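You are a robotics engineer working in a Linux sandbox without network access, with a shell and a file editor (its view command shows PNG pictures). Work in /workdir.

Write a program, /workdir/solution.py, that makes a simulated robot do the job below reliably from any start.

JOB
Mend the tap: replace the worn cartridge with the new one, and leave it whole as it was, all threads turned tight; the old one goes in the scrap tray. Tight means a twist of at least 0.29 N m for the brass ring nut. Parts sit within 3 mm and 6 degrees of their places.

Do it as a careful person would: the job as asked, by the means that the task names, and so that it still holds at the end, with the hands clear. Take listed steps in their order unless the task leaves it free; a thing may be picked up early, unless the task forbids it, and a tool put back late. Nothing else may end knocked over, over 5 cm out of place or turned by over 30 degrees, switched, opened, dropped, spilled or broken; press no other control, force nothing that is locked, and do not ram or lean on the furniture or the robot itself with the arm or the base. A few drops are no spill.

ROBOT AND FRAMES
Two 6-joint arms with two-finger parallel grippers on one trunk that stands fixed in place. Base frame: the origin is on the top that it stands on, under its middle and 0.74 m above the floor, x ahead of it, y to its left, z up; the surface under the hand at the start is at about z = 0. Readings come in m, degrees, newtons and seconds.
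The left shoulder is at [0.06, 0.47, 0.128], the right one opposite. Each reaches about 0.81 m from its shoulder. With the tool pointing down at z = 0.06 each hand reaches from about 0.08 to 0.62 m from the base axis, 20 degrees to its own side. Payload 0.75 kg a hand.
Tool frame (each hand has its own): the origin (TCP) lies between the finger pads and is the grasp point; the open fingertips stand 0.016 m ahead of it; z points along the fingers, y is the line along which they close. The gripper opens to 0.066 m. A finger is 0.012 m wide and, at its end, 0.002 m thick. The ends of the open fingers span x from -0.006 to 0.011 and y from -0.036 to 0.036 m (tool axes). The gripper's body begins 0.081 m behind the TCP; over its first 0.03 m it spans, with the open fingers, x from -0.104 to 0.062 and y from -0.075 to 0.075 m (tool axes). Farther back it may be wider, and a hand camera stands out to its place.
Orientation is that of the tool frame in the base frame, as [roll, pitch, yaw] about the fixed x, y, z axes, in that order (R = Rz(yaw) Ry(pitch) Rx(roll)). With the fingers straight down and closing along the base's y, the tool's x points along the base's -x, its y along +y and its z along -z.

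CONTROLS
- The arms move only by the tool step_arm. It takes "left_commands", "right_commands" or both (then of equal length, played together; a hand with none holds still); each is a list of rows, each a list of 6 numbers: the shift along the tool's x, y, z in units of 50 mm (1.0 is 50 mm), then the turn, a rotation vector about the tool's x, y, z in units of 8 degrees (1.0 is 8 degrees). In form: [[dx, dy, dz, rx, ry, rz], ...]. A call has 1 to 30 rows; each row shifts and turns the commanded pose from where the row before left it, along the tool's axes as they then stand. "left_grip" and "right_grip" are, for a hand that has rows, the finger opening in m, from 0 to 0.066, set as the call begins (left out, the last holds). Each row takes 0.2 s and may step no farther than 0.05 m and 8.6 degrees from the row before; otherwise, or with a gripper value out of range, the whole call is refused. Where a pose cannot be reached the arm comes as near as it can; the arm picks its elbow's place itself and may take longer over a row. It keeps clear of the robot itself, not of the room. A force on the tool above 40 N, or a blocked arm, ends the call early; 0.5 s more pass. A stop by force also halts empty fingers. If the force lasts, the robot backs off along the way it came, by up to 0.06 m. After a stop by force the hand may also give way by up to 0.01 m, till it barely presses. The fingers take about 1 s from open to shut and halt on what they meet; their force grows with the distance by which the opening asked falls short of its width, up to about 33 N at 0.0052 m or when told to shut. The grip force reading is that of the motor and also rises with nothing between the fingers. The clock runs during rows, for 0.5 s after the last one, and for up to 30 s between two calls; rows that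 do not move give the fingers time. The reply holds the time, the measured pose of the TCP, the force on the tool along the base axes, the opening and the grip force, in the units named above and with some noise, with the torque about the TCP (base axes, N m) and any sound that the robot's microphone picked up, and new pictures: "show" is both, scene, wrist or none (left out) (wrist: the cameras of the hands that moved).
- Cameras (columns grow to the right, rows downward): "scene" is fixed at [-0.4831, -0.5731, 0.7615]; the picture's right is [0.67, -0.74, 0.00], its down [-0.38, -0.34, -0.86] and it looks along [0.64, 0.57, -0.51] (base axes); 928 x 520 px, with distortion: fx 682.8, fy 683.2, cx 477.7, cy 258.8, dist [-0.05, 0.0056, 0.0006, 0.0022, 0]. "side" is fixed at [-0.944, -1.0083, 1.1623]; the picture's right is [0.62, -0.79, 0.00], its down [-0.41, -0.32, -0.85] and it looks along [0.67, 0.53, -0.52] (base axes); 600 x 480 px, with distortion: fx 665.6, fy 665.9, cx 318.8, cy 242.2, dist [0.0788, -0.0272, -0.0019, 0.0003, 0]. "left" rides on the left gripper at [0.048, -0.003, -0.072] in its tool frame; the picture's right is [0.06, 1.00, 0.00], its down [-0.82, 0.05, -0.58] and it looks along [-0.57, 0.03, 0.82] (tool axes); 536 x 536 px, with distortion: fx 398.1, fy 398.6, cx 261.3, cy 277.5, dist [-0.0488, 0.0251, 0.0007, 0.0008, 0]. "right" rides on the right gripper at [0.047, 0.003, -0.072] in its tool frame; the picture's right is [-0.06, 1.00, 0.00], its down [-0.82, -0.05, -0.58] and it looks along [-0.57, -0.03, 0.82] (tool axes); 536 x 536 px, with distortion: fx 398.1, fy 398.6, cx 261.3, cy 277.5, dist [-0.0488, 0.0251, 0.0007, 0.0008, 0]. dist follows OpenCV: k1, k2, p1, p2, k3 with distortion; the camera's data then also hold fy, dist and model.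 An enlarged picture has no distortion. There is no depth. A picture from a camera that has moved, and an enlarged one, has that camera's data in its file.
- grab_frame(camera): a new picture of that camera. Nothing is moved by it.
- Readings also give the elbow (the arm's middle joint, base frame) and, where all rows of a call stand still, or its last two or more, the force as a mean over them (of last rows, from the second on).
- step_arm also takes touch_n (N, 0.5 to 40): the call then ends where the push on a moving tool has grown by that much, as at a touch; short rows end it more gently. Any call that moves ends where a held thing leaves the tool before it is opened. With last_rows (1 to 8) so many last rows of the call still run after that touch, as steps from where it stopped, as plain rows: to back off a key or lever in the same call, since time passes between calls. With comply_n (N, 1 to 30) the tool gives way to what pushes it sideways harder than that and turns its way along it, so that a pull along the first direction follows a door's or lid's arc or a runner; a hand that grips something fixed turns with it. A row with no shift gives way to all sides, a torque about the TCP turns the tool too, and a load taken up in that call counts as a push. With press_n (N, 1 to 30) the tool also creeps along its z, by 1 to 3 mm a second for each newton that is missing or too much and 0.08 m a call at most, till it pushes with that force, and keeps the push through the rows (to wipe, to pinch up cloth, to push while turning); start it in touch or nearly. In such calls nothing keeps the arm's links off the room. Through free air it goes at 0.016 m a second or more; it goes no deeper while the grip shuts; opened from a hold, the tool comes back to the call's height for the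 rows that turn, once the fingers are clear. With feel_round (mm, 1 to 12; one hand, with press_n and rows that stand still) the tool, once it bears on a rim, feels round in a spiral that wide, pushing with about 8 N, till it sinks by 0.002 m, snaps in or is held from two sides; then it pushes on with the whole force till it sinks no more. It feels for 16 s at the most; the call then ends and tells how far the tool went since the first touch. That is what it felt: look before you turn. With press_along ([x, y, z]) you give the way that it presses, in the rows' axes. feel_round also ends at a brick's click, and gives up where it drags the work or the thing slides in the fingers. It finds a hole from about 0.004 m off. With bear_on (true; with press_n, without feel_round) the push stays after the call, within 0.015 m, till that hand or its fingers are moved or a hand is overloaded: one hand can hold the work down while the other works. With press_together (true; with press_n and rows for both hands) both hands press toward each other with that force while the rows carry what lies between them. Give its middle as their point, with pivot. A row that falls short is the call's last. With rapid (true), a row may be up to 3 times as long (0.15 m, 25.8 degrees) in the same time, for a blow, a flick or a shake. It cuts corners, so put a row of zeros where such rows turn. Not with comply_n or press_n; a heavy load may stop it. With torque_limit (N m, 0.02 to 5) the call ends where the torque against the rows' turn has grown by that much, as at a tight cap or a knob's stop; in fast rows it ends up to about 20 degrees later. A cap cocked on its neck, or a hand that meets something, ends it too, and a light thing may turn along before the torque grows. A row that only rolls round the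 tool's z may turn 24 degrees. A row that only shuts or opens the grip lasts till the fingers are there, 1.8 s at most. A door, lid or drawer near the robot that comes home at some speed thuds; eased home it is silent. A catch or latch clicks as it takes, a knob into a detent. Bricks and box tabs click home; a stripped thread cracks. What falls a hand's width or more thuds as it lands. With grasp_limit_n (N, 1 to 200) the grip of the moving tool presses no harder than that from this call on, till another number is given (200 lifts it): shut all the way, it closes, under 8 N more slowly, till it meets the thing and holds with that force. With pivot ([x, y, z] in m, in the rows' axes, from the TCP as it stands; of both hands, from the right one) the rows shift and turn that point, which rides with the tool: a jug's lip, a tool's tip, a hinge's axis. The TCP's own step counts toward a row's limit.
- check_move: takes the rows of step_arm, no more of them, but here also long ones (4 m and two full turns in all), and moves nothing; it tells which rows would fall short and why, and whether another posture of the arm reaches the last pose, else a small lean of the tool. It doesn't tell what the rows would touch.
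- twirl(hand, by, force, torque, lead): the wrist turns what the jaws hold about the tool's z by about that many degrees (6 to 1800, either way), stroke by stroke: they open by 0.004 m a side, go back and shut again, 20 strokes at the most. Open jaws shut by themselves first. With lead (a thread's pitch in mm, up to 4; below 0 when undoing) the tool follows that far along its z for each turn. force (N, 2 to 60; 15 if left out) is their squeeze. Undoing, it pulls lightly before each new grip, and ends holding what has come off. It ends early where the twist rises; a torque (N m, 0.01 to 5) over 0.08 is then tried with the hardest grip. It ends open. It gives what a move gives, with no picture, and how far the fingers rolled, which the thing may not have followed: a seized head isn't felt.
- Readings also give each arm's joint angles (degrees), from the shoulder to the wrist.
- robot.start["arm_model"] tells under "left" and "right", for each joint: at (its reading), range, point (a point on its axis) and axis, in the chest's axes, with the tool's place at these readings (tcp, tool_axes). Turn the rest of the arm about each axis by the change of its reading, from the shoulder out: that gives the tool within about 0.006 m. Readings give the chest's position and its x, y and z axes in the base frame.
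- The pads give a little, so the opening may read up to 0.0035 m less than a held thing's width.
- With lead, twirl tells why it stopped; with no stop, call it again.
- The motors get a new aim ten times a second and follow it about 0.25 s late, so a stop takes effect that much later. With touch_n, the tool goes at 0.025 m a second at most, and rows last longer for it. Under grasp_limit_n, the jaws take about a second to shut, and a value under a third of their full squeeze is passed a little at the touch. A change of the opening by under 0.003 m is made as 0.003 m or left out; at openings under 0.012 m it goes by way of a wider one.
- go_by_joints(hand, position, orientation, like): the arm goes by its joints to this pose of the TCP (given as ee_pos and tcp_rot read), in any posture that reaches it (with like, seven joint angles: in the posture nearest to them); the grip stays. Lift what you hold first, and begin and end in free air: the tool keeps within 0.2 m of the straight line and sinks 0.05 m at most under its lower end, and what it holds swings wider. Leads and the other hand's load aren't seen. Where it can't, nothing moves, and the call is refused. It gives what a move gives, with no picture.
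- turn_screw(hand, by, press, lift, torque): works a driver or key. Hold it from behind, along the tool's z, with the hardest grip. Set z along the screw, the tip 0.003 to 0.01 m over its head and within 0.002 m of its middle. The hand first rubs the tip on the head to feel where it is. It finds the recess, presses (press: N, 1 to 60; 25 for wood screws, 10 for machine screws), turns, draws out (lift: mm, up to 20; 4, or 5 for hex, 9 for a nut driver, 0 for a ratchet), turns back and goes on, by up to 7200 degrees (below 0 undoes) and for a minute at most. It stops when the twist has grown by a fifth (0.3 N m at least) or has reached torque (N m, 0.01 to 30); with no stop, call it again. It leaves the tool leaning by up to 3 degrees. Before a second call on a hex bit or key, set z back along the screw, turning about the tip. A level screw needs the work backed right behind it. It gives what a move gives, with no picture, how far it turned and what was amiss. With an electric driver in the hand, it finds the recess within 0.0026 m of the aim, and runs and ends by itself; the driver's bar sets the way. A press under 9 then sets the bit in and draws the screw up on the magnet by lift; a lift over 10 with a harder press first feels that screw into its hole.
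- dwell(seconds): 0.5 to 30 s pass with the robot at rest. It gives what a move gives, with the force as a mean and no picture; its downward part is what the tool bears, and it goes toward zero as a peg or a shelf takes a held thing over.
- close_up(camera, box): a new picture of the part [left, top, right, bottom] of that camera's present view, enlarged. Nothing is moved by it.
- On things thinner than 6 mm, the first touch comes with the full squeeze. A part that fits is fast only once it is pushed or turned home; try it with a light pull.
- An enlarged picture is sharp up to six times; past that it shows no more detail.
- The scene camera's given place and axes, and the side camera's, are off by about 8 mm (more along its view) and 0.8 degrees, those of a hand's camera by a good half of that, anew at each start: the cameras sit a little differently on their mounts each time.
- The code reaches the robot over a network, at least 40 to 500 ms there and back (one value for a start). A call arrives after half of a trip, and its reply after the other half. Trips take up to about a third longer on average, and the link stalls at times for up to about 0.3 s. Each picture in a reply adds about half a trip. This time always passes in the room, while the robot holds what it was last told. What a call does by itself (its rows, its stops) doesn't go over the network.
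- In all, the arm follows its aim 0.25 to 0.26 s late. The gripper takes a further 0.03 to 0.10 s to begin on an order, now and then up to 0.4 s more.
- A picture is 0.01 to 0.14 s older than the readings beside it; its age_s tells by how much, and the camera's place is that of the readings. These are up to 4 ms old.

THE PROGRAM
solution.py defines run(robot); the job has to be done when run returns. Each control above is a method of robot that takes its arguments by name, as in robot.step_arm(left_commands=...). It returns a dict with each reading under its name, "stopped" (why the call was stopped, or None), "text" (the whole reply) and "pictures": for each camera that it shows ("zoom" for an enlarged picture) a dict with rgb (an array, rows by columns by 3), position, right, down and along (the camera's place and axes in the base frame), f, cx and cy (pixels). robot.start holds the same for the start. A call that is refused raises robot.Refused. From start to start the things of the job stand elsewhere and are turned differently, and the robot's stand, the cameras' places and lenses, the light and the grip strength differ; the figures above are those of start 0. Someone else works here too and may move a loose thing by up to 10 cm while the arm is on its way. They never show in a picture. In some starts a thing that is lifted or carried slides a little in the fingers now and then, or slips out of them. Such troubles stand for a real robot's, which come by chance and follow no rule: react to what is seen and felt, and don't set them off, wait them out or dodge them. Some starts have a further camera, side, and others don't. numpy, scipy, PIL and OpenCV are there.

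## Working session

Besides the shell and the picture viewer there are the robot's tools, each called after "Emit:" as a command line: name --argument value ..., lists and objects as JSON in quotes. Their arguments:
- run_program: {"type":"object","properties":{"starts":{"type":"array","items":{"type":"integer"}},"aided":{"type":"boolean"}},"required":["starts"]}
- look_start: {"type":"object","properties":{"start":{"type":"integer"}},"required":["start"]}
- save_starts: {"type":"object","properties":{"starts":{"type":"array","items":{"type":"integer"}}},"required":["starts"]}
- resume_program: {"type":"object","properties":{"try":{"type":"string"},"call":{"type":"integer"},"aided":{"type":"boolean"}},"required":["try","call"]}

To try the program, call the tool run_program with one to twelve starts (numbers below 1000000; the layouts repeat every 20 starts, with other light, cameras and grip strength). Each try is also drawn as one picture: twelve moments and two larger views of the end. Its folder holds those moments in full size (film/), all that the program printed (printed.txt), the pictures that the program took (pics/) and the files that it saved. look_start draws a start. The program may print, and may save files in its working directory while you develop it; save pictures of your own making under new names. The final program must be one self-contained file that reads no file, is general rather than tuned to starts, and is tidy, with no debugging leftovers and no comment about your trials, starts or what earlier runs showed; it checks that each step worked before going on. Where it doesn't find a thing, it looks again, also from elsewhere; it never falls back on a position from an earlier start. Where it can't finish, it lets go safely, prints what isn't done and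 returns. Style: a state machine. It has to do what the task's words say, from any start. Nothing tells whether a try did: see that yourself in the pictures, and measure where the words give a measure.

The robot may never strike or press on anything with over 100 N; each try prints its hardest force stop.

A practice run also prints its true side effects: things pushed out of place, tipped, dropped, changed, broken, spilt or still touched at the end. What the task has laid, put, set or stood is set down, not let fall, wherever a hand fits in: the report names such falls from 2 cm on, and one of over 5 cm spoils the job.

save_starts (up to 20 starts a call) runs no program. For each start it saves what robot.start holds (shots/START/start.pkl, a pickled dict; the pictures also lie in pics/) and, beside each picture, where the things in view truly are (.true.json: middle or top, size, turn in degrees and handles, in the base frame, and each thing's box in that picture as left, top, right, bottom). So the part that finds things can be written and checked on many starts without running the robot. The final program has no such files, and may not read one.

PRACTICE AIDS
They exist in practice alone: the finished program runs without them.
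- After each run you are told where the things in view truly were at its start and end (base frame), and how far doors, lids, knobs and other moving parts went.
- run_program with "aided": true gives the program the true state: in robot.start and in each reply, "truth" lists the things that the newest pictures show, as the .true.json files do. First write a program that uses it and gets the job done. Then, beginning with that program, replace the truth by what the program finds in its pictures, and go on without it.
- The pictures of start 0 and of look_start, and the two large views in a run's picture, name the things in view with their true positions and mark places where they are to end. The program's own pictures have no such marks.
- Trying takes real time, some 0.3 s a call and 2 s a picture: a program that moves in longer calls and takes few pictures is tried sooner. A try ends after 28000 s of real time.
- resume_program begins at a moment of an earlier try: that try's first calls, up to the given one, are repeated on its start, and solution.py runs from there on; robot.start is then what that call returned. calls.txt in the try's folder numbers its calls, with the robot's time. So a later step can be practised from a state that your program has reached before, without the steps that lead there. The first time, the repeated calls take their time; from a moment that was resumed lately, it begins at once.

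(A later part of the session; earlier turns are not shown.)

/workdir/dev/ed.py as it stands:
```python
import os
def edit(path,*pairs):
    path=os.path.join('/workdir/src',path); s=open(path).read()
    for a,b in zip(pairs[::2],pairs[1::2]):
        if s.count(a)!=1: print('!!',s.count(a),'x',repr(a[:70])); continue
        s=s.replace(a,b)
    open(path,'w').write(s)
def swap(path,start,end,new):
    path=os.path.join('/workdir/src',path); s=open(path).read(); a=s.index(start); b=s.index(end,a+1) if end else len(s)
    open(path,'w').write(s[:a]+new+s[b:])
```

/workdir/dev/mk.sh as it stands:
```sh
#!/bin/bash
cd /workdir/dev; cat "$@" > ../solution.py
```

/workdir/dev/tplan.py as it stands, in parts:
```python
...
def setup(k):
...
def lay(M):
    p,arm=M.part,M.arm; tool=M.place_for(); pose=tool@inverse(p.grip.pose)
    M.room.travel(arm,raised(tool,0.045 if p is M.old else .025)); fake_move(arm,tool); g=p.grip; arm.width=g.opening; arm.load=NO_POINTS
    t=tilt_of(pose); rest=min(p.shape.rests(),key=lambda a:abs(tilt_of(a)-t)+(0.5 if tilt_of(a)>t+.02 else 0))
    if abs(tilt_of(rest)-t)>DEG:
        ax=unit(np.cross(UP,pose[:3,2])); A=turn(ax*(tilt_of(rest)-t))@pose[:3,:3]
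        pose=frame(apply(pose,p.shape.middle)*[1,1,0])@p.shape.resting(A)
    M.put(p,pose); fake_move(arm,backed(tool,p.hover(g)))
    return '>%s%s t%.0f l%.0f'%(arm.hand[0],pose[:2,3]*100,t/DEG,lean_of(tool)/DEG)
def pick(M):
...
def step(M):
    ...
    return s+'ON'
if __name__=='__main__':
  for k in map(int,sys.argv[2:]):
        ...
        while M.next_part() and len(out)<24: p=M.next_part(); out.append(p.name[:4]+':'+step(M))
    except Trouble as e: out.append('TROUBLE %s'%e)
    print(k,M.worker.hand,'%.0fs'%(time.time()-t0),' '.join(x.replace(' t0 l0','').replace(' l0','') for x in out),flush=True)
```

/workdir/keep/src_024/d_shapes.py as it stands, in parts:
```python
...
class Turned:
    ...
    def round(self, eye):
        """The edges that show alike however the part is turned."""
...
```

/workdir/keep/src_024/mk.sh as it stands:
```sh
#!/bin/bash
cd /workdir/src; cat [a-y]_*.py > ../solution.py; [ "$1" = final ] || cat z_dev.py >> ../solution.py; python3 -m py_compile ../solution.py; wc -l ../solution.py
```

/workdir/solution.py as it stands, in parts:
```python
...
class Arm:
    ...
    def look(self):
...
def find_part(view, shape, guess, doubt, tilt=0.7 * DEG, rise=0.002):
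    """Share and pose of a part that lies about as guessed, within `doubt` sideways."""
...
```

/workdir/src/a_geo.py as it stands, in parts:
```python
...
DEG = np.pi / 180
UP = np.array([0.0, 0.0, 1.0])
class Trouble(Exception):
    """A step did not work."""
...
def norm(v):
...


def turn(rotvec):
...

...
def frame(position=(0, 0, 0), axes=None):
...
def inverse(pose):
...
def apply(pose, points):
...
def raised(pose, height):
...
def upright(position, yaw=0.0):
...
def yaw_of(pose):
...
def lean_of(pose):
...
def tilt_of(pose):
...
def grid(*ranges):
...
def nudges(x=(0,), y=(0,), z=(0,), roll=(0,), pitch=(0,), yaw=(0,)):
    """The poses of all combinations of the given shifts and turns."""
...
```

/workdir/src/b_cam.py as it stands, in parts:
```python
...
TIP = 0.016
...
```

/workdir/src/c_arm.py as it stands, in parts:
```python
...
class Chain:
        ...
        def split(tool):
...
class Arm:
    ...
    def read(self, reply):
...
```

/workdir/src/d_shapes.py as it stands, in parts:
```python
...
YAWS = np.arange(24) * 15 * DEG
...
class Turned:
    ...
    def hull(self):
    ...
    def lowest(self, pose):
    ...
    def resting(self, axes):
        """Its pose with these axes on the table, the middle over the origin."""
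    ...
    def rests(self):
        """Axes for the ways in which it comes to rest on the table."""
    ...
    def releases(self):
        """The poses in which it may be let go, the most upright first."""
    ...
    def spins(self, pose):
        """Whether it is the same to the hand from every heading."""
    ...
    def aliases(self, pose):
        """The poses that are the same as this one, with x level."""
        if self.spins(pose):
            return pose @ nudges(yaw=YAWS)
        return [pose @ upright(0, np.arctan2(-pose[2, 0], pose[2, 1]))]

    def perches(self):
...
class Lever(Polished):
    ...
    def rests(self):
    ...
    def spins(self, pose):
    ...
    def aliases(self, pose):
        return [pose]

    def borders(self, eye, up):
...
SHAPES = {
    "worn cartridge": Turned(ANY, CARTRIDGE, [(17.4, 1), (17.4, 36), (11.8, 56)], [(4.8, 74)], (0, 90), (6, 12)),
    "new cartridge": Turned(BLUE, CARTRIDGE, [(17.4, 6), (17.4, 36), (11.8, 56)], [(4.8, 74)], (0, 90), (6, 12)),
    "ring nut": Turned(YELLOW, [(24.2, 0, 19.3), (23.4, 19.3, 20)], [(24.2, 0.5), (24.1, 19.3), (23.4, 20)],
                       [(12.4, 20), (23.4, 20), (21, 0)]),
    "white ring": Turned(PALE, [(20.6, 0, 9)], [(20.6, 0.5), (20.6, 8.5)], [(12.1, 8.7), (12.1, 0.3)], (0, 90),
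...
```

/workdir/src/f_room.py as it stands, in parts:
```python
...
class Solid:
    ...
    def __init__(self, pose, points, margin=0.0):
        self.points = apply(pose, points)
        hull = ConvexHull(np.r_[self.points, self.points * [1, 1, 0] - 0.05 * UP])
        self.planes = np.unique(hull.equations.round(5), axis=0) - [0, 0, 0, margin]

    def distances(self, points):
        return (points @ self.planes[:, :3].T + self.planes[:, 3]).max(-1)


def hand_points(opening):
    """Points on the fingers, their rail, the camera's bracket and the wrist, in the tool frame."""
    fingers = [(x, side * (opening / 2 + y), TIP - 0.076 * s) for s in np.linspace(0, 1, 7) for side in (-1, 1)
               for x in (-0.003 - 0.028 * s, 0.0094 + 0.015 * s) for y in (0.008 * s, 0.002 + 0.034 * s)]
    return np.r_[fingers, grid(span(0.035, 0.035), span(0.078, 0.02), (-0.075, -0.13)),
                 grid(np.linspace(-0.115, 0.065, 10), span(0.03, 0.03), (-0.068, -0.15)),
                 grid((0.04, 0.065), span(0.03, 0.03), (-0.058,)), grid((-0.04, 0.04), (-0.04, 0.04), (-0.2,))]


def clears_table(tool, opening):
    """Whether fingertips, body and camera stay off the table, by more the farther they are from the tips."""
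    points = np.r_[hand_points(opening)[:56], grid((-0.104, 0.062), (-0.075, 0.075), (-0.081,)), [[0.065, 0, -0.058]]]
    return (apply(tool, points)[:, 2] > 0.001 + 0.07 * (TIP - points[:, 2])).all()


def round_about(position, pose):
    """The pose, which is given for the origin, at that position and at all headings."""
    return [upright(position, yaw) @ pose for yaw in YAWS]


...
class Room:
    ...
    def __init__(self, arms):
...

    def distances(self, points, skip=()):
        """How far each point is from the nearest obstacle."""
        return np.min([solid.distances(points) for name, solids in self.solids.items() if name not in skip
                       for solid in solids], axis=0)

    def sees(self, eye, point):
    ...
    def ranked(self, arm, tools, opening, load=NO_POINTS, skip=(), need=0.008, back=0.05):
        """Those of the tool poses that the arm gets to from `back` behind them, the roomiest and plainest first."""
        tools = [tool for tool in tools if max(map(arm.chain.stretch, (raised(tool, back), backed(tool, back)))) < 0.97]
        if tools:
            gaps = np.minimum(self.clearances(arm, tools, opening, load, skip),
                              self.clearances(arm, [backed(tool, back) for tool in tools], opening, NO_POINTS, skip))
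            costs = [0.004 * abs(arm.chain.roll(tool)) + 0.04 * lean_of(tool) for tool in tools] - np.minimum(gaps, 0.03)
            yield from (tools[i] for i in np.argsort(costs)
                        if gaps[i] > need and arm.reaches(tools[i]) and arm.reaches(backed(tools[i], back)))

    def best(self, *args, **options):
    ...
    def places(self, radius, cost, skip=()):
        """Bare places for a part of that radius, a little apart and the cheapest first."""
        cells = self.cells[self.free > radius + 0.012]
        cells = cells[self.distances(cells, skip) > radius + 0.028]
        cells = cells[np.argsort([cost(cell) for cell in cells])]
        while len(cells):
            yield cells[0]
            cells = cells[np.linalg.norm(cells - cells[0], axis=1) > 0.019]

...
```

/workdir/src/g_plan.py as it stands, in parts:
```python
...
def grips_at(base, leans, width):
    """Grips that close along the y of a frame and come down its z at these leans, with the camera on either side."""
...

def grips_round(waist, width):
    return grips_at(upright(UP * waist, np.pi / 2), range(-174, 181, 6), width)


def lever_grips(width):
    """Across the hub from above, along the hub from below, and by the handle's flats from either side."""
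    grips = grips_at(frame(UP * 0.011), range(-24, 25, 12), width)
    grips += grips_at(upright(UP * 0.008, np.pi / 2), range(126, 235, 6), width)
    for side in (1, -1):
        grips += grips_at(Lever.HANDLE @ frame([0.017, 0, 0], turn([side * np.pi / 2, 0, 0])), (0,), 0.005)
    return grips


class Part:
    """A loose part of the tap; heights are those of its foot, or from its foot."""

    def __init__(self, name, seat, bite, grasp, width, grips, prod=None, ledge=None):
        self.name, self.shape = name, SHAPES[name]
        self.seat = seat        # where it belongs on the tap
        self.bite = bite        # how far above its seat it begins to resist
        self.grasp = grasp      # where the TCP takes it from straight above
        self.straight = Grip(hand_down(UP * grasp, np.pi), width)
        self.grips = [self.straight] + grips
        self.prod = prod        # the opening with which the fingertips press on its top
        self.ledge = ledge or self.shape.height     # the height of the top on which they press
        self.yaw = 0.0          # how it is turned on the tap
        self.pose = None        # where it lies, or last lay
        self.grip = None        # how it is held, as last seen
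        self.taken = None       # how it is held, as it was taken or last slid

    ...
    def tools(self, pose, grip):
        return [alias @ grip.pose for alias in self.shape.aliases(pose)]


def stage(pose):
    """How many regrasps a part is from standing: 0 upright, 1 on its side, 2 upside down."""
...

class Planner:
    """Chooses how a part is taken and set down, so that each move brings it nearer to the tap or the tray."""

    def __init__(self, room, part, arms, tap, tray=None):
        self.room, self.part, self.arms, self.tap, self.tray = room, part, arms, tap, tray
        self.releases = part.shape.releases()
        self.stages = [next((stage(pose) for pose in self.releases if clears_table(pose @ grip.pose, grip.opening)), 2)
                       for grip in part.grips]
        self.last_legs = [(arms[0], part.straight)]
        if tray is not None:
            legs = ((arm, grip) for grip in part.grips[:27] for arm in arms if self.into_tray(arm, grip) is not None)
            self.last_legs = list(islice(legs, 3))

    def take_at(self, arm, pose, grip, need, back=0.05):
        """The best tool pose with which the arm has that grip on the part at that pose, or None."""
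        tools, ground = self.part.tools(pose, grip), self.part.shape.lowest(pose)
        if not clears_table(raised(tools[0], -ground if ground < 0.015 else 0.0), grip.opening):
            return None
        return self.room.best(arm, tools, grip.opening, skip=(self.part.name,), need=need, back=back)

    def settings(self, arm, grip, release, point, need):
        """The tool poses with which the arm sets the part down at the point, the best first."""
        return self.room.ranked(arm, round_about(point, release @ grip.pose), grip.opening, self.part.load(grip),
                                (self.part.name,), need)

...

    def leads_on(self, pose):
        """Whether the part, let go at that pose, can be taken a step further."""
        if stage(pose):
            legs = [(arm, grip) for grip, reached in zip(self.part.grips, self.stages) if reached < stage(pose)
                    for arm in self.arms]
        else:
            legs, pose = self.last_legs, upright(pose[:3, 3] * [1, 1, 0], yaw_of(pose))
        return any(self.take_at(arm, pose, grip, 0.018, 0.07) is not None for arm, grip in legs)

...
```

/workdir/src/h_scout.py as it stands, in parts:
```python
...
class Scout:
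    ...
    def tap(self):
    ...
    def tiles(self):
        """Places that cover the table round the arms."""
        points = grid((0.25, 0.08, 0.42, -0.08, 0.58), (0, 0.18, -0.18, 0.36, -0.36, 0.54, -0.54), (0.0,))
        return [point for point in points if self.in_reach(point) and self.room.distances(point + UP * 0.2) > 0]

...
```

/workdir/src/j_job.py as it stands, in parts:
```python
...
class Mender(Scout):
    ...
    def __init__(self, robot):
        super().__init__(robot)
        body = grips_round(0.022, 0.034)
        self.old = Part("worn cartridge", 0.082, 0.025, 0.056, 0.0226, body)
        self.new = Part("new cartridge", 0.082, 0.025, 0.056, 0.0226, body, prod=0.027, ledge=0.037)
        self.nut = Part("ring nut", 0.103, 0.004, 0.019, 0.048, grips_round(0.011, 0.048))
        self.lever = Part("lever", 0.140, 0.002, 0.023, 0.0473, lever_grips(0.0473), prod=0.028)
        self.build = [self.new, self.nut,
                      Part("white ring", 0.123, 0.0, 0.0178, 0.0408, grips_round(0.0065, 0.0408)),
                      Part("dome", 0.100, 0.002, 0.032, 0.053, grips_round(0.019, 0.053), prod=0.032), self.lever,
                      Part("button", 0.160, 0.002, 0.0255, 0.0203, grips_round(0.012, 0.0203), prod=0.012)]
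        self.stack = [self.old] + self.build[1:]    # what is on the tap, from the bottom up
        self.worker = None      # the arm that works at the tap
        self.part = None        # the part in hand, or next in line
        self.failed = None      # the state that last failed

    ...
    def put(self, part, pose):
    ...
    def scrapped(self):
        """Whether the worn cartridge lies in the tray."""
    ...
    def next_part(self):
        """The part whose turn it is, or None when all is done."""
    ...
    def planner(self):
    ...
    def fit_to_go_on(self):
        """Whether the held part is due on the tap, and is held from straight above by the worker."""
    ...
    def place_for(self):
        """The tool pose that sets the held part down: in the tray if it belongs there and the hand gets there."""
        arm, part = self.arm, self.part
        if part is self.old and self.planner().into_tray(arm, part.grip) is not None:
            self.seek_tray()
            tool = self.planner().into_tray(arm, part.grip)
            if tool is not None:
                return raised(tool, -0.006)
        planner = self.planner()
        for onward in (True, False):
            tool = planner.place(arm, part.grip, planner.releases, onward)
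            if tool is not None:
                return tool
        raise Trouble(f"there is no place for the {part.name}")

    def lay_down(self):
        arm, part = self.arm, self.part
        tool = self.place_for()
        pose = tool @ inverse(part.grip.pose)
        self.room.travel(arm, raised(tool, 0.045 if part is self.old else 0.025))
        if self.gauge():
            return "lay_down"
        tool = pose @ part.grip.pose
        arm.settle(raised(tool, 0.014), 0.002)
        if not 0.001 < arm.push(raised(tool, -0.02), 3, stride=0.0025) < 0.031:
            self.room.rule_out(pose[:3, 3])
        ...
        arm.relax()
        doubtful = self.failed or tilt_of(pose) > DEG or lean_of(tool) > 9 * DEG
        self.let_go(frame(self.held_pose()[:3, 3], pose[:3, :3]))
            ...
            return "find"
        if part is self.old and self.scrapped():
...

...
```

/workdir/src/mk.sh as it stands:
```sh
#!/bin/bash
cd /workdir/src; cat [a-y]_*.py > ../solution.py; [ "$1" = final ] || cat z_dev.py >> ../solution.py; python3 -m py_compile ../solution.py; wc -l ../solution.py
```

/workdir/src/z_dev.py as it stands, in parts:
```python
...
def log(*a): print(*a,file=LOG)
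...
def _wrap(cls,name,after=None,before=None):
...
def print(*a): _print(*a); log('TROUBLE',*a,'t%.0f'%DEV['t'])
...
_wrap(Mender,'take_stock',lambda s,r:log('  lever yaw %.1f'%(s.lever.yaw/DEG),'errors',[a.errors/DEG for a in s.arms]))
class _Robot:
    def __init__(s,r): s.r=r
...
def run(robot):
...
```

```bash
cd /workdir/dev; cat > tfall.py <<'E'
import sys; A=sys.argv[1:]
exec(open('/workdir/dev/tplan.py').read().split("if __name__")[0])
import copy
rng=np.random.default_rng(int(A[0]))
for trial in range(int(A[1])):
    k=int(rng.integers(20)); M=setup(k); order=M.stack[::-1]; n=int(rng.integers(7))
    if len(A)>2: n=int(A[2])
    try:
        for i in range(min(n,6)): step(M)
        if n==6:
            while not M.scrapped(): step(M)
    except Trouble as e: print(k,'setup',e); continue
    p=M.part=M.next_part()
    if p in M.stack: M.stack.remove(p)
    M.room.solids.pop(p.name); rests=p.shape.rests()
    for _ in range(1000):
        pt=M.tap[:3,3]+np.r_[rng.normal(0,.12,2),0]; pose=upright(pt,rng.uniform(0,6.28))@p.shape.resting(rests[rng.integers(len(rests))])
        if M.room.distances(apply(pose,p.shape.hull)).min()>0.001: break
    M.put(p,pose); out=[]; t0=time.time(); gap=0
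    M.room.solids.pop(p.name); gap=M.room.distances(apply(pose,p.shape.hull)).min(); M.put(p,pose)
    M.next_part=lambda:p
    try:
        while len(out)<7:
            s=pick(M)
            if M.fit_to_go_on(): out.append(s+' OK'); break
            out.append(s+lay(M))
            if p is M.old and M.scrapped(): out.append('OK'); break
    except Trouble as e: out.append('TROUBLE %s'%e)
    print(k,p.name,pt[:2]*100,'tilt %.0f gap %.0f'%(tilt_of(pose)/DEG,gap*1e3),'%.0fs'%(time.time()-t0),' | '.join(out),flush=True)
E
(timeout 500 python3 tfall.py 1 30 > /tmp/f1.txt 2>&1 &) ; timeout 500 python3 tfall.py 2 30 > /tmp/f2.txt 2>&1; sleep 20; cat /tmp/f1.txt /tmp/f2.txt | cut -c1-200
```

```text
9 white ring [30. 40.] tilt 0 gap 28 0s <l l0 OK
15 dome [12. 12.] tilt 180 gap 20 2s <l l42>l[26. 32.] t90 l48 | <l l42>l[26. 30.] t6 l42 | <l l0 OK
17 lever [31. -1.] tilt 90 gap 17 51s <r l9>r[33. -6.] t90 l0 | <r l0>r[33. -6.] t90 l0 | <r l0>r[33. -6.] t90 l0 | <r l0>r[33. -6.] t90 l0 | <r l0>r[33. -6.] t90 l0 | <r l0>r[33. -6.] t90 l0 | <r l0>
13 white ring [ 27. -10.] tilt 90 gap 15 12s <r l0>r[  4. -15.] t90 l0 | <r l24>r[ 2. 17.] t40 l26 | <l l0 OK
18 button [25. -7.] tilt 180 gap 45 0s TROUBLE the hands cannot get at the button
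5 white ring [36. 18.] tilt 0 gap 15 0s <l l0 OK
9 new cartridge [ 9. 14.] tilt 0 gap 32 0s <l l0 OK
4 ring nut [12. -4.] tilt 180 gap 30 4s <l l24>l[28. 44.] t102 l54 | <l l42>l[30. 36.] t6 l42 | <l l0 OK
15 worn cartridge [29. 23.] tilt 0 gap 6 2s <l l0>l[17. -0.] t0 l0 | <r l0>r[ 31. -13.] t0 l0 | OK
12 worn cartridge [10. 19.] tilt 0 gap 6 2s <l l0>l[16. -0.] t0 l0 | <r l0>r[ 20. -25.] t0 l0 | OK
17 new cartridge [31.  2.] tilt 90 gap 3 0s TROUBLE the hands cannot get at the new cartridge
15 lever [38. -2.] tilt 90 gap 4 0s TROUBLE the hands cannot get at the lever
16 ring nut [-23.  22.] tilt 180 gap 82 5s <l l24>l[19. 68.] t102 l54 | <l l42>l[30. 60.] t0 l48 | <l l0 OK
2 button [12. 12.] tilt 90 gap 41 1s <l l48>l[22. 18.] t0 l42 | <l l0 OK
6 new cartridge [27.  2.] tilt 90 gap 35 6s <l l0>l[22. -2.] t90 l0 | <l l36>l[ 3. 28.] t0 l54 | <l l0 OK
11 lever [13. 25.] tilt 90 gap 8 2s <l l37>l[ 8. 22.] t90 l36 | <l l0>l[ 9. 23.] t35 l55 | <l l12>l[11. 27.] t0 l12 | <l l0 OK
16 worn cartridge [27.  1.] tilt 90 gap 6 4s <l l6>l[20. -8.] t90 l6 | <r l42>r[ 12. -14.] t0 l48 | OK
19 button [43.  7.] tilt 90 gap 43 3s <l l12>l[24. 23.] t53 l25 | <l l17>l[26. 21.] t0 l36 | <l l0 OK
2 dome [13. -4.] tilt 90 gap 17 1s <l l0>l[12. 18.] t90 l0 | <l l42>l[14. 19.] t0 l48 | <l l0 OK
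7 new cartridge [-6. 16.] tilt 0 gap 74 0s <l l0 OK
11 button [34.  2.] tilt 53 gap 56 1s <l l23>l[22. 26.] t0 l30 | <l l0 OK
3 worn cartridge [14.  9.] tilt 90 gap 9 0s TROUBLE the hands cannot get at the worn cartridge
5 white ring [49.  3.] tilt 0 gap 86 0s TROUBLE the hands cannot get at the white ring
1 white ring [18.  5.] tilt 90 gap 26 1s <l l24>l[ 9. 22.] t20 l46 | <l l0 OK
16 lever [-8. 21.] tilt 176 gap 12 1s <l l30>l[-7. 32.] t97 l53 | <l l0>l[-6. 32.] t35 l55 | <l l0 OK
19 lever [24. -4.] tilt 90 gap 1 3s <r l9>r[44.  6.] t35 l55 | <l l0 OK
13 lever [ 9. 12.] tilt 90 gap 10 1s <l l37>l[22. 26.] t90 l36 | <l l0>l[20. 23.] t35 l55 | <l l0 OK
14 ring nut [30.  4.] tilt 0 gap 3 1s <l l0 OK
18 new cartridge [6. 5.] tilt 0 gap 4 2s TROUBLE the hands cannot get at the new cartridge
16 lever [-4. 25.] tilt 90 gap 43 1s <l l9>l[-4. 32.] t35 l55 | <l l0 OK
13 new cartridge [32. -7.] tilt 0 gap 42 5s <l l12>l[33. 24.] t0 l12 | <l l0 OK
9 white ring [ 6. -3.] tilt 90 gap 8 2s <l l24>l[27. 48.] t20 l46 | <l l0 OK
8 new cartridge [35.  9.] tilt 0 gap 57 0s <l l0 OK
8 ring nut [25. 22.] tilt 90 gap 3 1s <l l24>l[ 4. 23.] t12 l54 | <l l0 OK
9 button [39. 12.] tilt 90 gap 52 0s TROUBLE the hands cannot get at the button
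5 button [42. 16.] tilt 180 gap 80 0s TROUBLE the hands cannot get at the button
15 ring nut [40. -3.] tilt 90 gap 42 8s <r l0>r[16. -1.] t90 l0 | <l l0>l[24. 35.] t90 l0 | <l l42>l[ 5. 13.] t0 l48 | <l l0 OK
9 ring nut [18. 21.] tilt 90 gap 9 1s <l l24>l[27. 50.] t12 l54 | <l l0 OK
19 white ring [53. 14.] tilt 0 gap 80 0s TROUBLE the hands cannot get at the white ring
15 dome [30. -1.] tilt 0 gap 20 0s <l l0 OK
16 button [21.  5.] tilt 0 gap 25 1s <l l0 OK
0 worn cartridge [ 8. 12.] tilt 0 gap 29 2s <l l0>l[16.  0.] t0 l0 | <r l0>r[ 29. -18.] t0 l0 | OK
9 new cartridge [49.  2.] tilt 90 gap 128 2s <r l24>r[30. -0.] t90 l24 | <l l30>l[11. 22.] t6 l54 | <l l0 OK
2 ring nut [ 31. -19.] tilt 0 gap 42 36s TROUBLE the hands cannot get at the ring nut
1 worn cartridge [52. 19.] tilt 90 gap 5 0s TROUBLE the hands cannot get at the worn cartridge
1 ring nut [24.  3.] tilt 180 gap 3 1s TROUBLE the hands cannot get at the ring nut
16 new cartridge [-3. 22.] tilt 90 gap 9 0s TROUBLE the hands cannot get at the new cartridge
10 button [-12.  23.] tilt 90 gap 52 2s <l l0>l[ 2. 28.] t53 l37 | <l l17>l[ 5. 28.] t0 l36 | <l l0 OK
4 white ring [45. -7.] tilt 90 gap 45 8s <r l30>r[14. -0.] t40 l20 | <l l0 OK
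14 white ring [31. 18.] tilt 90 gap 1 0s TROUBLE the hands cannot get at the white ring
7 white ring [35. 18.] tilt 0 gap 5 0s TROUBLE the hands cannot get at the white ring
3 lever [37. -8.] tilt 0 gap 7 6s TROUBLE the hands cannot get at the lever
15 button [29. 28.] tilt 180 gap 66 0s TROUBLE the hands cannot get at the button
5 lever [ 3. 19.] tilt 90 gap 81 1s <l l9>l[ 5. 19.] t35 l55 | <l l0 OK
12 button [18. 22.] tilt 0 gap 20 1s <l l18>l[22. 26.] t0 l18 | <l l0 OK
17 new cartridge [ 49. -13.] tilt 0 gap 146 1s <r l0>r[13.  6.] t0 l0 | <l l0 OK
4 white ring [ 11. -14.] tilt 0 gap 11 1s <r l0>r[28. -2.] t0 l0 | <l l0 OK
18 worn cartridge [36. 21.] tilt 90 gap 16 2s <l l0>l[35.  2.] t90 l0 | <r l42>r[ 18. -26.] t0 l48 | OK
19 dome [ 26. -13.] tilt 0 gap 12 2s <r l0>r[14. -2.] t0 l0 | <l l0 OK
```

```bash
cd /workdir/dev; PYTHONPATH=/workdir/dev python3 - <<'E'
from ed import *
edit('d_shapes.py','''        """The poses that are the same as this one, with x level."""
        if self.spins(pose):
            return pose @ nudges(yaw=YAWS)
        return [pose @ upright(0, np.arctan2(-pose[2, 0], pose[2, 1]))]
''','''        """The poses that are the same as this one, with x about level."""
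        if self.spins(pose):
            return pose @ nudges(yaw=YAWS)
        return pose @ nudges(yaw=np.arctan2(-pose[2, 0], pose[2, 1]) + np.array([0, 12, -12, 24, -24, 36, -36]) * DEG)
''')
swap('g_plan.py','def grips_round','def lever_grips','''def grips_round(shape, waist, width):
    """Grips across a round part at all leans; the waist moves so that the fingertips stay off the part's ends."""
    grips = []
    for lean in sorted(range(-174, 181, 6), key=abs):
        dip = 0.007 * abs(np.cos(lean * DEG)) + 0.0072 * abs(np.sin(lean * DEG))
        height = max(waist, dip) if abs(lean) < 60 else min(waist, shape.height - dip) if abs(lean) > 120 else waist
        grips += grips_at(upright(UP * height, np.pi / 2), (lean,), width)
    return grips


def grips_along(shape, radius):
    """Grips on the two ends of a round part that lies on its side, that far from its axis."""
    return grips_at(frame([0, radius, shape.height / 2], turn([-np.pi / 2, 0, 0])), (0,), shape.height - 0.0005)


''')
edit('g_plan.py','''    def __init__(self, name, seat, bite, grasp, width, grips, prod=None, ledge=None):
        self.name, self.shape = name, SHAPES[name]
''','''    def __init__(self, name, seat, bite, grasp, width, waists=(), ends=None, prod=None, ledge=None):
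        self.name, self.shape = name, SHAPES[name]
''','''        self.grips = [self.straight] + grips
''','''        self.grips = [self.straight] + (lever_grips(width) if isinstance(self.shape, Lever) else [])
        for waist in waists:    # height and width of each place round which it can be taken at any lean
            self.grips += grips_round(self.shape, *waist)
        if ends is not None:    # how far from its axis it can be taken by its ends
            self.grips += grips_along(self.shape, ends)
''')
swap('g_plan.py','    def take_at(','    def settings(','''    def take_at(self, arm, pose, grip, need, back=0.05):
        """The best tool pose with which the arm has that grip on the part at that pose, or None."""
        ground = self.part.shape.lowest(pose)
        tools = self.part.tools(pose, grip)
        tools = tools[clears_table(raised(tools, -ground if ground < 0.015 else 0.0), grip.opening)]
        return self.room.best(arm, tools, grip.opening, skip=(self.part.name,), need=need, back=back)

''')
edit('g_plan.py',"return [alias @ grip.pose for alias in self.shape.aliases(pose)]","return self.shape.aliases(pose) @ grip.pose")
edit('d_shapes.py',"        return [pose]\n","        return pose[None]\n")
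swap('f_room.py','def clears_table','def round_about','''def clears_table(tools, opening):
    """Whether fingertips, body and camera stay off the table, by more the farther they are from the tips."""
    points = np.r_[hand_points(opening)[:56], grid((-0.104, 0.062), (-0.075, 0.075), (-0.081,)), [[0.065, 0, -0.058]]]
    return (tools[..., 2, :3] @ points.T + tools[..., 2, 3:] > 0.001 + 0.07 * (TIP - points[:, 2])).all(-1)


''')
edit('f_room.py','def hand_points(opening):','@lru_cache(maxsize=32)\ndef hand_points(opening):')
swap('g_plan.py','    def leads_on(',None,'''    def leads_on(self, pose, demand):
        """Whether the part, let go at that pose, can be taken a step further, or at least by the right hand."""
        if stage(pose) == 0:
            pose = upright(pose[:3, 3] * [1, 1, 0], yaw_of(pose))
        if demand == HANDED:
            legs = [(self.finisher, grip) for grip in self.part.grips]
        elif stage(pose):
            legs = [(arm, grip) for grip, reached in zip(self.part.grips, self.stages) if reached < stage(pose)
                    for arm in self.arms]
        else:
            legs = self.last_legs
        return demand == ANYWHERE or any(self.take_at(arm, pose, grip, 0.018, 0.07) is not None for arm, grip in legs)

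    def place(self, arm, grip, release, demand):
        """The tool pose that sets the part on the table in that pose, at a place that meets the demand, or None."""
        def cost(point):
            reach = max(norm((point - each.chain.shoulder)[:2]) for each in (arm, self.finisher))
            return norm(point - self.tap[:3, 3]) + 0.8 * max(reach, 0.26) + 3 * max(reach - 0.48, 0.04 - point[0], 0)

        shape = self.part.shape
        if clears_table(release @ grip.pose, grip.opening):
            for point in islice(self.room.places(shape.radius + norm(shape.middle[:2]), cost, (self.part.name,)), 90):
                for tool in islice(self.settings(arm, grip, release, point, 0.025), 1 if shape.spins(release) else 8):
                    if self.leads_on(tool @ inverse(grip.pose), demand):
                        return tool
        return None

    def aims(self, stages):
        """The poses in which to let go of the part, each with a demand on the place, the most useful first."""
        return [(release, demand) for reached in stages for demand in (ONWARD, HANDED, ANYWHERE)
                for release in self.releases if stage(release) == reached]

    def gains(self, arm, release, demand):
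        """Whether the part is better off after the arm has set it down like this."""
        return stage(release) < stage(self.part.pose) or demand == ONWARD \\
            or demand == HANDED and arm is not self.finisher

    def setting(self, arm, grip):
        """The most useful tool pose that sets the held part down, or None."""
        aims = sorted(self.aims(range(3)), key=lambda aim: not self.gains(arm, *aim))
        return next((tool for tool in (self.place(arm, grip, *aim) for aim in aims) if tool is not None), None)

    def way(self, due):
        """Arm, grip and tool pose that take the part from where it lies; if it is `due`, to its goal if may be."""
        pose = self.part.pose
        for need in (0.008, 0.001):
            for arm, grip in self.last_legs if due and tilt_of(pose) < 5 * DEG else ():
                tool = self.take_at(arm, pose, grip, need)
                if tool is not None:
                    return arm, grip, tool
            ways = [(arm, grip, self.take_at(arm, pose, grip, need)) for grip in self.part.grips for arm in self.arms]
            for release, demand in self.aims(range(stage(pose) + 1)):
                def strain(way):
                    arm, grip, tool = way
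                    return max(lean_of(tool), lean_of(release @ grip.pose)) + 0.2 * (arm is not self.finisher) \\
                        + 0.3 * max(-tool[2, 0], 0)

                fit = [(arm, grip, tool) for arm, grip, tool in ways if tool is not None
                       and self.gains(arm, release, demand) and clears_table(release @ grip.pose, grip.opening)]
                for arm, grip, tool in sorted(fit, key=strain)[:2]:
                    if self.place(arm, grip, release, demand) is not None:
                        return arm, grip, tool
        raise Trouble(f"the hands cannot get at the {self.part.name}")


''')
edit('g_plan.py','''            self.last_legs = list(islice(legs, 3))
''','''            self.last_legs = list(islice(legs, 3))
        self.finisher = self.last_legs[0][0] if self.last_legs else arms[0]
''','''class Planner:''','''# What a place must offer: nothing, that the arm which finishes the part's way gets at it, or a whole step onward.
ANYWHERE, HANDED, ONWARD = range(3)


class Planner:''',"can be taken a step further, or at least by the right hand.","is at a place that meets the demand.")
edit('j_job.py','''        planner = self.planner()
        for onward in (True, False):
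            tool = planner.place(arm, part.grip, planner.releases, onward)
            if tool is not None:
                return tool
        raise Trouble(f"there is no place for the {part.name}")
''','''        tool = self.planner().setting(arm, part.grip)
        if tool is None:
            raise Trouble(f"there is no place for the {part.name}")
        return tool
''')
swap('j_job.py','        body = grips_round','        self.stack = [self.old]','''        waists = ((0.022, 0.034), (0.047, 0.0226))
        self.old = Part("worn cartridge", 0.082, 0.025, 0.056, 0.0226, waists)
        self.new = Part("new cartridge", 0.082, 0.025, 0.056, 0.0226, waists, prod=0.027, ledge=0.037)
        self.nut = Part("ring nut", 0.103, 0.004, 0.019, 0.048, [(0.011, 0.048)], ends=0.018)
        self.lever = Part("lever", 0.140, 0.002, 0.023, 0.0473, prod=0.028)
        self.build = [self.new, self.nut, Part("white ring", 0.123, 0.0, 0.0178, 0.0408, [(0.0065, 0.0408)], ends=0.015),
                      Part("dome", 0.100, 0.002, 0.032, 0.053, [(0.019, 0.053)], ends=0.02, prod=0.032), self.lever,
                      Part("button", 0.160, 0.002, 0.0255, 0.0203, [(0.012, 0.0203)], ends=0.0, prod=0.012)]
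''')
edit('f_room.py',"cells = self.cells[self.free > radius + 0.012]","cells = self.cells[self.free > radius + 0.016]","self.distances(cells, skip) > radius + 0.028","self.distances(cells, skip) > radius + 0.032")
E
(timeout 550 python3 tfall.py 1 30 > /tmp/f1.txt 2>&1 &) ; timeout 550 python3 tfall.py 2 30 > /tmp/f2.txt 2>&1; sleep 25; cat /tmp/f1.txt /tmp/f2.txt | cut -c1-200 | grep -v '0s <l l0 OK'
```

```text
15 dome [12. 12.] tilt 180 gap 20 2s <l l42>l[26. 32.] t90 l48 | <l l42>l[26. 30.] t6 l42 | <l l0 OK
17 lever [31. -1.] tilt 90 gap 17 38s <r l9>r[34. -7.] t35 l55 | <r l0>r[34. -5.] t0 l0 | <r l0>r[34. -5.] t0 l0 | <r l0>r[34. -5.] t0 l0 | <r l0>r[34. -5.] t0 l0 | <r l0>r[34. -5.] t0 l0 | <r l0>r[34
16 lever [-4. 25.] tilt 90 gap 43 0s <l l9>l[-4. 32.] t35 l55 | <l l0 OK
13 new cartridge [32. -7.] tilt 0 gap 42 5s <l l12>l[33. 24.] t0 l12 | <l l0 OK
9 white ring [ 6. -3.] tilt 90 gap 8 1s <l l38>l[27. 42.] t20 l34 | <l l0 OK
8 ring nut [25. 22.] tilt 90 gap 3 1s <l l24>l[ 4. 23.] t12 l54 | <l l0 OK
9 button [39. 12.] tilt 90 gap 52 2s <l l12>l[25. 28.] t90 l0 | <l l36>l[22. 26.] t6 l48 | <l l0 OK
5 button [42. 16.] tilt 180 gap 80 4s <l l36>l[ 8. 25.] t96 l48 | <l l48>l[22. 26.] t0 l42 | <l l0 OK
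15 ring nut [40. -3.] tilt 90 gap 42 8s <r l0>r[16. -1.] t90 l0 | <r l32>r[12.  2.] t12 l48 | <l l0 OK
9 ring nut [18. 21.] tilt 90 gap 9 24s <l l12>l[17.  0.] t90 l0 | <l l0>l[17.  0.] t90 l0 | <l l0>l[17.  0.] t90 l0 | <l l0>l[17.  0.] t90 l0 | <l l0>l[17.  0.] t90 l0 | <l l0>l[17.  0.] t90 l0 | <l l
19 white ring [53. 14.] tilt 0 gap 80 0s <l l6 OK
16 button [21.  5.] tilt 0 gap 25 1s <l l0 OK
0 worn cartridge [ 8. 12.] tilt 0 gap 29 3s <r l6>r[ 29. -18.] t0 l6 | OK
9 new cartridge [49.  2.] tilt 90 gap 128 2s TROUBLE no clear way for the left hand
2 ring nut [ 31. -19.] tilt 0 gap 42 18s <r l0>r[28. -9.] t0 l0 | <l l12>l[ 6. 22.] t0 l12 | <l l0 OK
1 worn cartridge [52. 19.] tilt 90 gap 5 0s TROUBLE the hands cannot get at the worn cartridge
1 ring nut [24.  3.] tilt 180 gap 3 2s TROUBLE the hands cannot get at the ring nut
16 new cartridge [-3. 22.] tilt 90 gap 9 2s <l l25>l[29. 58.] t12 l72 | <l l0 OK
10 button [-12.  23.] tilt 90 gap 52 2s <l l0>l[ 2. 28.] t53 l37 | <l l24>l[ 5. 28.] t0 l30 | <l l0 OK
4 white ring [45. -7.] tilt 90 gap 45 9s <r l30>r[14. -0.] t40 l20 | <l l0 OK
14 white ring [31. 18.] tilt 90 gap 1 1s <l l12>l[ 7. 30.] t40 l50 | <l l0 OK
7 white ring [35. 18.] tilt 0 gap 5 1s <l l12>l[21. 33.] t0 l12 | <l l0 OK
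3 lever [37. -8.] tilt 0 gap 7 20s <r l0>r[41. -2.] t0 l0 | <r l0>r[41. -2.] t0 l0 | <r l0>r[41. -2.] t0 l0 | <r l0>r[41. -2.] t0 l0 | <r l0>r[41. -2.] t0 l0 | <r l0>r[41. -2.] t0 l0 | <r l0>r[41. -2.
15 button [29. 28.] tilt 180 gap 66 3s <l l36>l[20. 24.] t96 l48 | <l l48>l[24. 21.] t0 l42 | <l l0 OK
5 lever [ 3. 19.] tilt 90 gap 81 0s <l l9>l[ 5. 19.] t35 l55 | <l l0 OK
12 button [18. 22.] tilt 0 gap 20 1s <l l18>l[22. 26.] t0 l18 | <l l0 OK
17 new cartridge [ 49. -13.] tilt 0 gap 146 2s <r l0>r[13.  6.] t0 l0 | <l l0 OK
4 white ring [ 11. -14.] tilt 0 gap 11 2s <r l0>r[28. -2.] t0 l0 | <l l0 OK
18 worn cartridge [36. 21.] tilt 90 gap 16 3s <l l38>l[ 23. -13.] t0 l54 | <r l0>r[ 18. -26.] t0 l0 | OK
19 dome [ 26. -13.] tilt 0 gap 12 2s <r l0>r[14. -2.] t0 l0 | <l l0 OK
```

```bash
cd /workdir/dev; cat /tmp/f1.txt | cut -c1-150; pgrep -fa tfall; PYTHONPATH=/workdir/dev python3 - <<'E'
from ed import *
edit('g_plan.py','''            reach = max(norm((point - each.chain.shoulder)[:2]) for each in (arm, self.finisher))
''','''            reach = max(norm((point - each.chain.shoulder)[:2]) for each in (arm, self.finisher)[:1 + bool(demand)])
''','''            for point in islice(self.room.places(shape.radius + norm(shape.middle[:2]), cost, (self.part.name,)), 90):
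''','''            for point in islice(self.room.places(shape.radius + norm(shape.middle[:2]), cost, (self.part.name,)), 90):
                if any(stage(pose) == stage(release) and norm((apply(pose, shape.middle) - point)[:2]) < 0.03
                       for pose in self.part.stops):
                    continue
''','''        self.grip = None        # how it is held, as last seen
''','''        self.stops = []         # where it has been set down on its present way
        self.grip = None        # how it is held, as last seen
''','''                fit = [(arm, grip, tool) for arm, grip, tool in ways if tool is not None
                       and self.gains(arm, release, demand) and clears_table(release @ grip.pose, grip.opening)]
                for arm, grip, tool in sorted(fit, key=strain)[:2]:
                    if self.place(arm, grip, release, demand) is not None:
                        return arm, grip, tool
''','''                tries = Counter()
                for arm, grip, tool in sorted(ways, key=strain):
                    if self.gains(arm, release, demand) and clears_table(release @ grip.pose, grip.opening):
                        tries[arm] += 1
                        if tries[arm] < 3 and self.place(arm, grip, release, demand) is not None:
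                            return arm, grip, tool
''','''            for release, demand in self.aims(range(stage(pose) + 1)):
''','''            ways = [way for way in ways if way[2] is not None]
            for release, demand in self.aims(range(stage(pose) + 1)):
''')
edit('j_job.py','''        doubtful = self.failed or''','''        part.stops.append(pose)
        doubtful = self.failed or''')
edit('../dev/tplan.py',"    t=tilt_of(pose); rest=","    p.stops.append(pose); t=tilt_of(pose); rest=")
E
```

```text
9 white ring [30. 40.] tilt 0 gap 28 0s <l l0 OK
15 dome [12. 12.] tilt 180 gap 20 2s <l l42>l[26. 32.] t90 l48 | <l l42>l[26. 30.] t6 l42 | <l l0 OK
17 lever [31. -1.] tilt 90 gap 17 38s <r l9>r[34. -7.] t35 l55 | <r l0>r[34. -5.] t0 l0 | <r l0>r[34. -5.] t0 l0 | <r l0>r[34. -5.] t0 l0 | <r l0>r[34
13 white ring [ 27. -10.] tilt 90 gap 15 134s <r l12>r[37. -8.] t40 l50 | <l l18>l[25. 28.] t0 l18 | <l l0 OK
18 button [25. -7.] tilt 180 gap 45 6s <r l36>r[ 27. -10.] t96 l48 | <l l36>l[20. 16.] t6 l48 | <l l0 OK
5 white ring [36. 18.] tilt 0 gap 15 1s <l l6 OK
9 new cartridge [ 9. 14.] tilt 0 gap 32 0s <l l0 OK
4 ring nut [12. -4.] tilt 180 gap 30 5s <l l24>l[28. 44.] t102 l54 | <l l55>l[30. 36.] t0 l36 | <l l0 OK
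15 worn cartridge [29. 23.] tilt 0 gap 6 3s <l l0>l[17. -0.] t0 l0 | <r l0>r[ 31. -13.] t0 l0 | OK
12 worn cartridge [10. 19.] tilt 0 gap 6 3s <l l0>l[16. -0.] t0 l0 | <r l0>r[ 20. -25.] t0 l0 | OK
24899 timeout 550 python3 tfall.py 1 30
```

```bash
cd /workdir/dev; pkill -f tfall; PYTHONPATH=/workdir/dev python3 - <<'E'
from ed import *
swap('g_plan.py','    def leads_on(','    def place(','''    def leads_on(self, pose, demand):
        """Whether the part, let go at that pose, is at a place that meets the demand."""
        if stage(pose) == 0:
            point = apply(pose, self.part.shape.middle) * [1, 1, 0]
            pose = upright(point, 0 if self.part.shape.spins(frame()) else yaw_of(pose)) @ self.releases[0]
        if demand == HANDED:
            legs = [(self.finisher, grip) for grip in self.part.grips]
        elif stage(pose):
            legs = [(arm, grip) for grip, reached in zip(self.part.grips, self.stages) if reached < stage(pose)
                    for arm in self.arms]
        else:
            legs = self.last_legs
        key = (demand, *pose.round(3).ravel())
        if demand != ANYWHERE and key not in self.verdicts:
            self.verdicts[key] = any(self.take_at(arm, pose, grip, 0.018, 0.07) is not None for arm, grip in legs)
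        return self.verdicts.get(key, True)

''')
edit('g_plan.py','''        self.releases = part.shape.releases()
''','''        self.releases, self.verdicts = part.shape.releases(), {}
''')
edit('f_room.py','''        self.planes = np.unique(hull.equations.round(5), axis=0) - [0, 0, 0, margin]

    def distances(self, points):
        return (points @ self.planes[:, :3].T + self.planes[:, 3]).max(-1)
''','''        self.planes = np.unique(hull.equations.round(5), axis=0) - [0, 0, 0, margin]
        self.low, self.high = hull.min_bound - margin, hull.max_bound + margin

    def distances(self, points, limit):
        """How far each point is from it, up to the limit."""
        near = ((points > self.low - limit) & (points < self.high + limit)).all(-1)
        distances = np.full(near.shape, limit)
        distances[near] = (points[near] @ self.planes[:, :3].T + self.planes[:, 3]).max(-1)
        return distances
''','''    def distances(self, points, skip=()):
        """How far each point is from the nearest obstacle."""
        return np.min([solid.distances(points) for name, solids in self.solids.items() if name not in skip
                       for solid in solids], axis=0)
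''','''    def distances(self, points, skip=(), limit=0.03):
        """How far each point is from the nearest obstacle, up to the limit."""
        distances = np.full(points.shape[:-1], limit)
        low, high = points.reshape(-1, 3).min(0) - limit, points.reshape(-1, 3).max(0) + limit
        for solid in (solid for name, solids in self.solids.items() if name not in skip for solid in solids):
            if (solid.high > low).all() and (solid.low < high).all():
                distances = np.minimum(distances, solid.distances(points, limit))
        return distances
''',"self.distances(cells, skip) > radius + 0.032","self.distances(cells, skip, 0.1) > radius + 0.032",
" - np.minimum(gaps, 0.03)\n"," - gaps\n")
edit('h_scout.py',"self.room.distances(point + UP * 0.2) > 0]","self.room.distances(point + UP * 0.2) > 0]")
edit('../dev/tfall.py',"gap=M.room.distances(apply(pose,p.shape.hull))","gap=M.room.distances(apply(pose,p.shape.hull),(),0.2)")
E
cat > /tmp/p.py <<'E'
import cProfile,pstats,sys
sys.argv=['x','1','4']
cProfile.run(open('/workdir/dev/tfall.py').read(),'/tmp/prof')
pstats.Stats('/tmp/prof').sort_stats('tottime').print_stats(14)
E
python3 /tmp/p.py | cut -c1-170
```

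```text
9 white ring [30. 40.] tilt 0 gap 28 0s <l l0 OK
15 dome [12. 12.] tilt 180 gap 20 2s <l l42>l[26. 32.] t90 l48 | <l l42>l[26. 30.] t6 l42 | <l l0 OK
17 lever [31. -1.] tilt 90 gap 17 14s <r l9>r[35. -5.] t35 l55 | <l l12>l[16. 25.] t0 l12 | <l l0 OK
13 white ring [ 27. -10.] tilt 90 gap 15 39s <r l12>r[ 28. -14.] t40 l50 | <l l24>l[25. 28.] t0 l24 | <l l0 OK
Tue Dec 29 14:55:21 2026    /tmp/prof

         80334814 function calls (80200193 primitive calls) in 57.235 seconds

   Ordered by: internal time
   List reduced from 2664 to 14 due to restriction <14>

   ncalls  tottime  percall  cumtime  percall filename:lineno(function)
  1734483    6.238    0.000    6.238    0.000 {method 'reduce' of 'numpy.ufunc' objects}
   203086    5.376    0.000   12.079    0.000 <string>:31(links)
   127154    3.583    0.000    7.746    0.000 <string>:15(distances)
  1351578    2.636    0.000    2.755    0.000 <string>:61(apply)
  1747992    1.357    0.000    3.795    0.000 <string>:49(frame)
   323886    1.170    0.000    1.170    0.000 <string>:37(turn)
    92005    1.071    0.000    4.504    0.000 <string>:41(turn_of)
```

```bash
cd /workdir/dev; (timeout 540 python3 tfall.py 1 40 > /tmp/f1.txt 2>&1 &) ; timeout 540 python3 tfall.py 2 40 > /tmp/f2.txt 2>&1; while pgrep -f tfall >/dev/null; do sleep 3; done; cat /tmp/f1.txt /tmp/f2.txt | wc -l;  cat /tmp/f1.txt /tmp/f2.txt | cut -c1-200 | awk '{n=gsub(/\|/,"|")} n>2 || !/OK$/'
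```

```text
80
15 lever [38. -2.] tilt 90 gap 4 0s TROUBLE the hands cannot get at the lever
0 ring nut [64.  7.] tilt 180 gap 54 0s TROUBLE the hands cannot get at the ring nut
9 new cartridge [49.  2.] tilt 90 gap 128 1s TROUBLE no clear way for the left hand
1 worn cartridge [52. 19.] tilt 90 gap 5 0s TROUBLE the hands cannot get at the worn cartridge
1 ring nut [24.  3.] tilt 180 gap 3 1s TROUBLE the hands cannot get at the ring nut
3 lever [34. 16.] tilt 176 gap 8 0s TROUBLE the hands cannot get at the lever
18 lever [23. -4.] tilt 90 gap 10 0s TROUBLE the hands cannot get at the lever
```

```bash
cd /workdir/dev; PYTHONPATH=/workdir/dev python3 - <<'E'
from ed import *
edit('z_dev.py',"class _Robot:","""def _seated(s,r,pose):
    if s.part in s.stack: log('  SEATED',s.part.name); find_part(s.arm.look(),s.part.shape,pose,0.004)
_wrap(Mender,'let_go',_seated)
class _Robot:""")
E
../src/mk.sh; python3 -m pyflakes ../solution.py 2>&1 | head
```

```text
2314 ../solution.py
python3.13: No module named pyflakes
```

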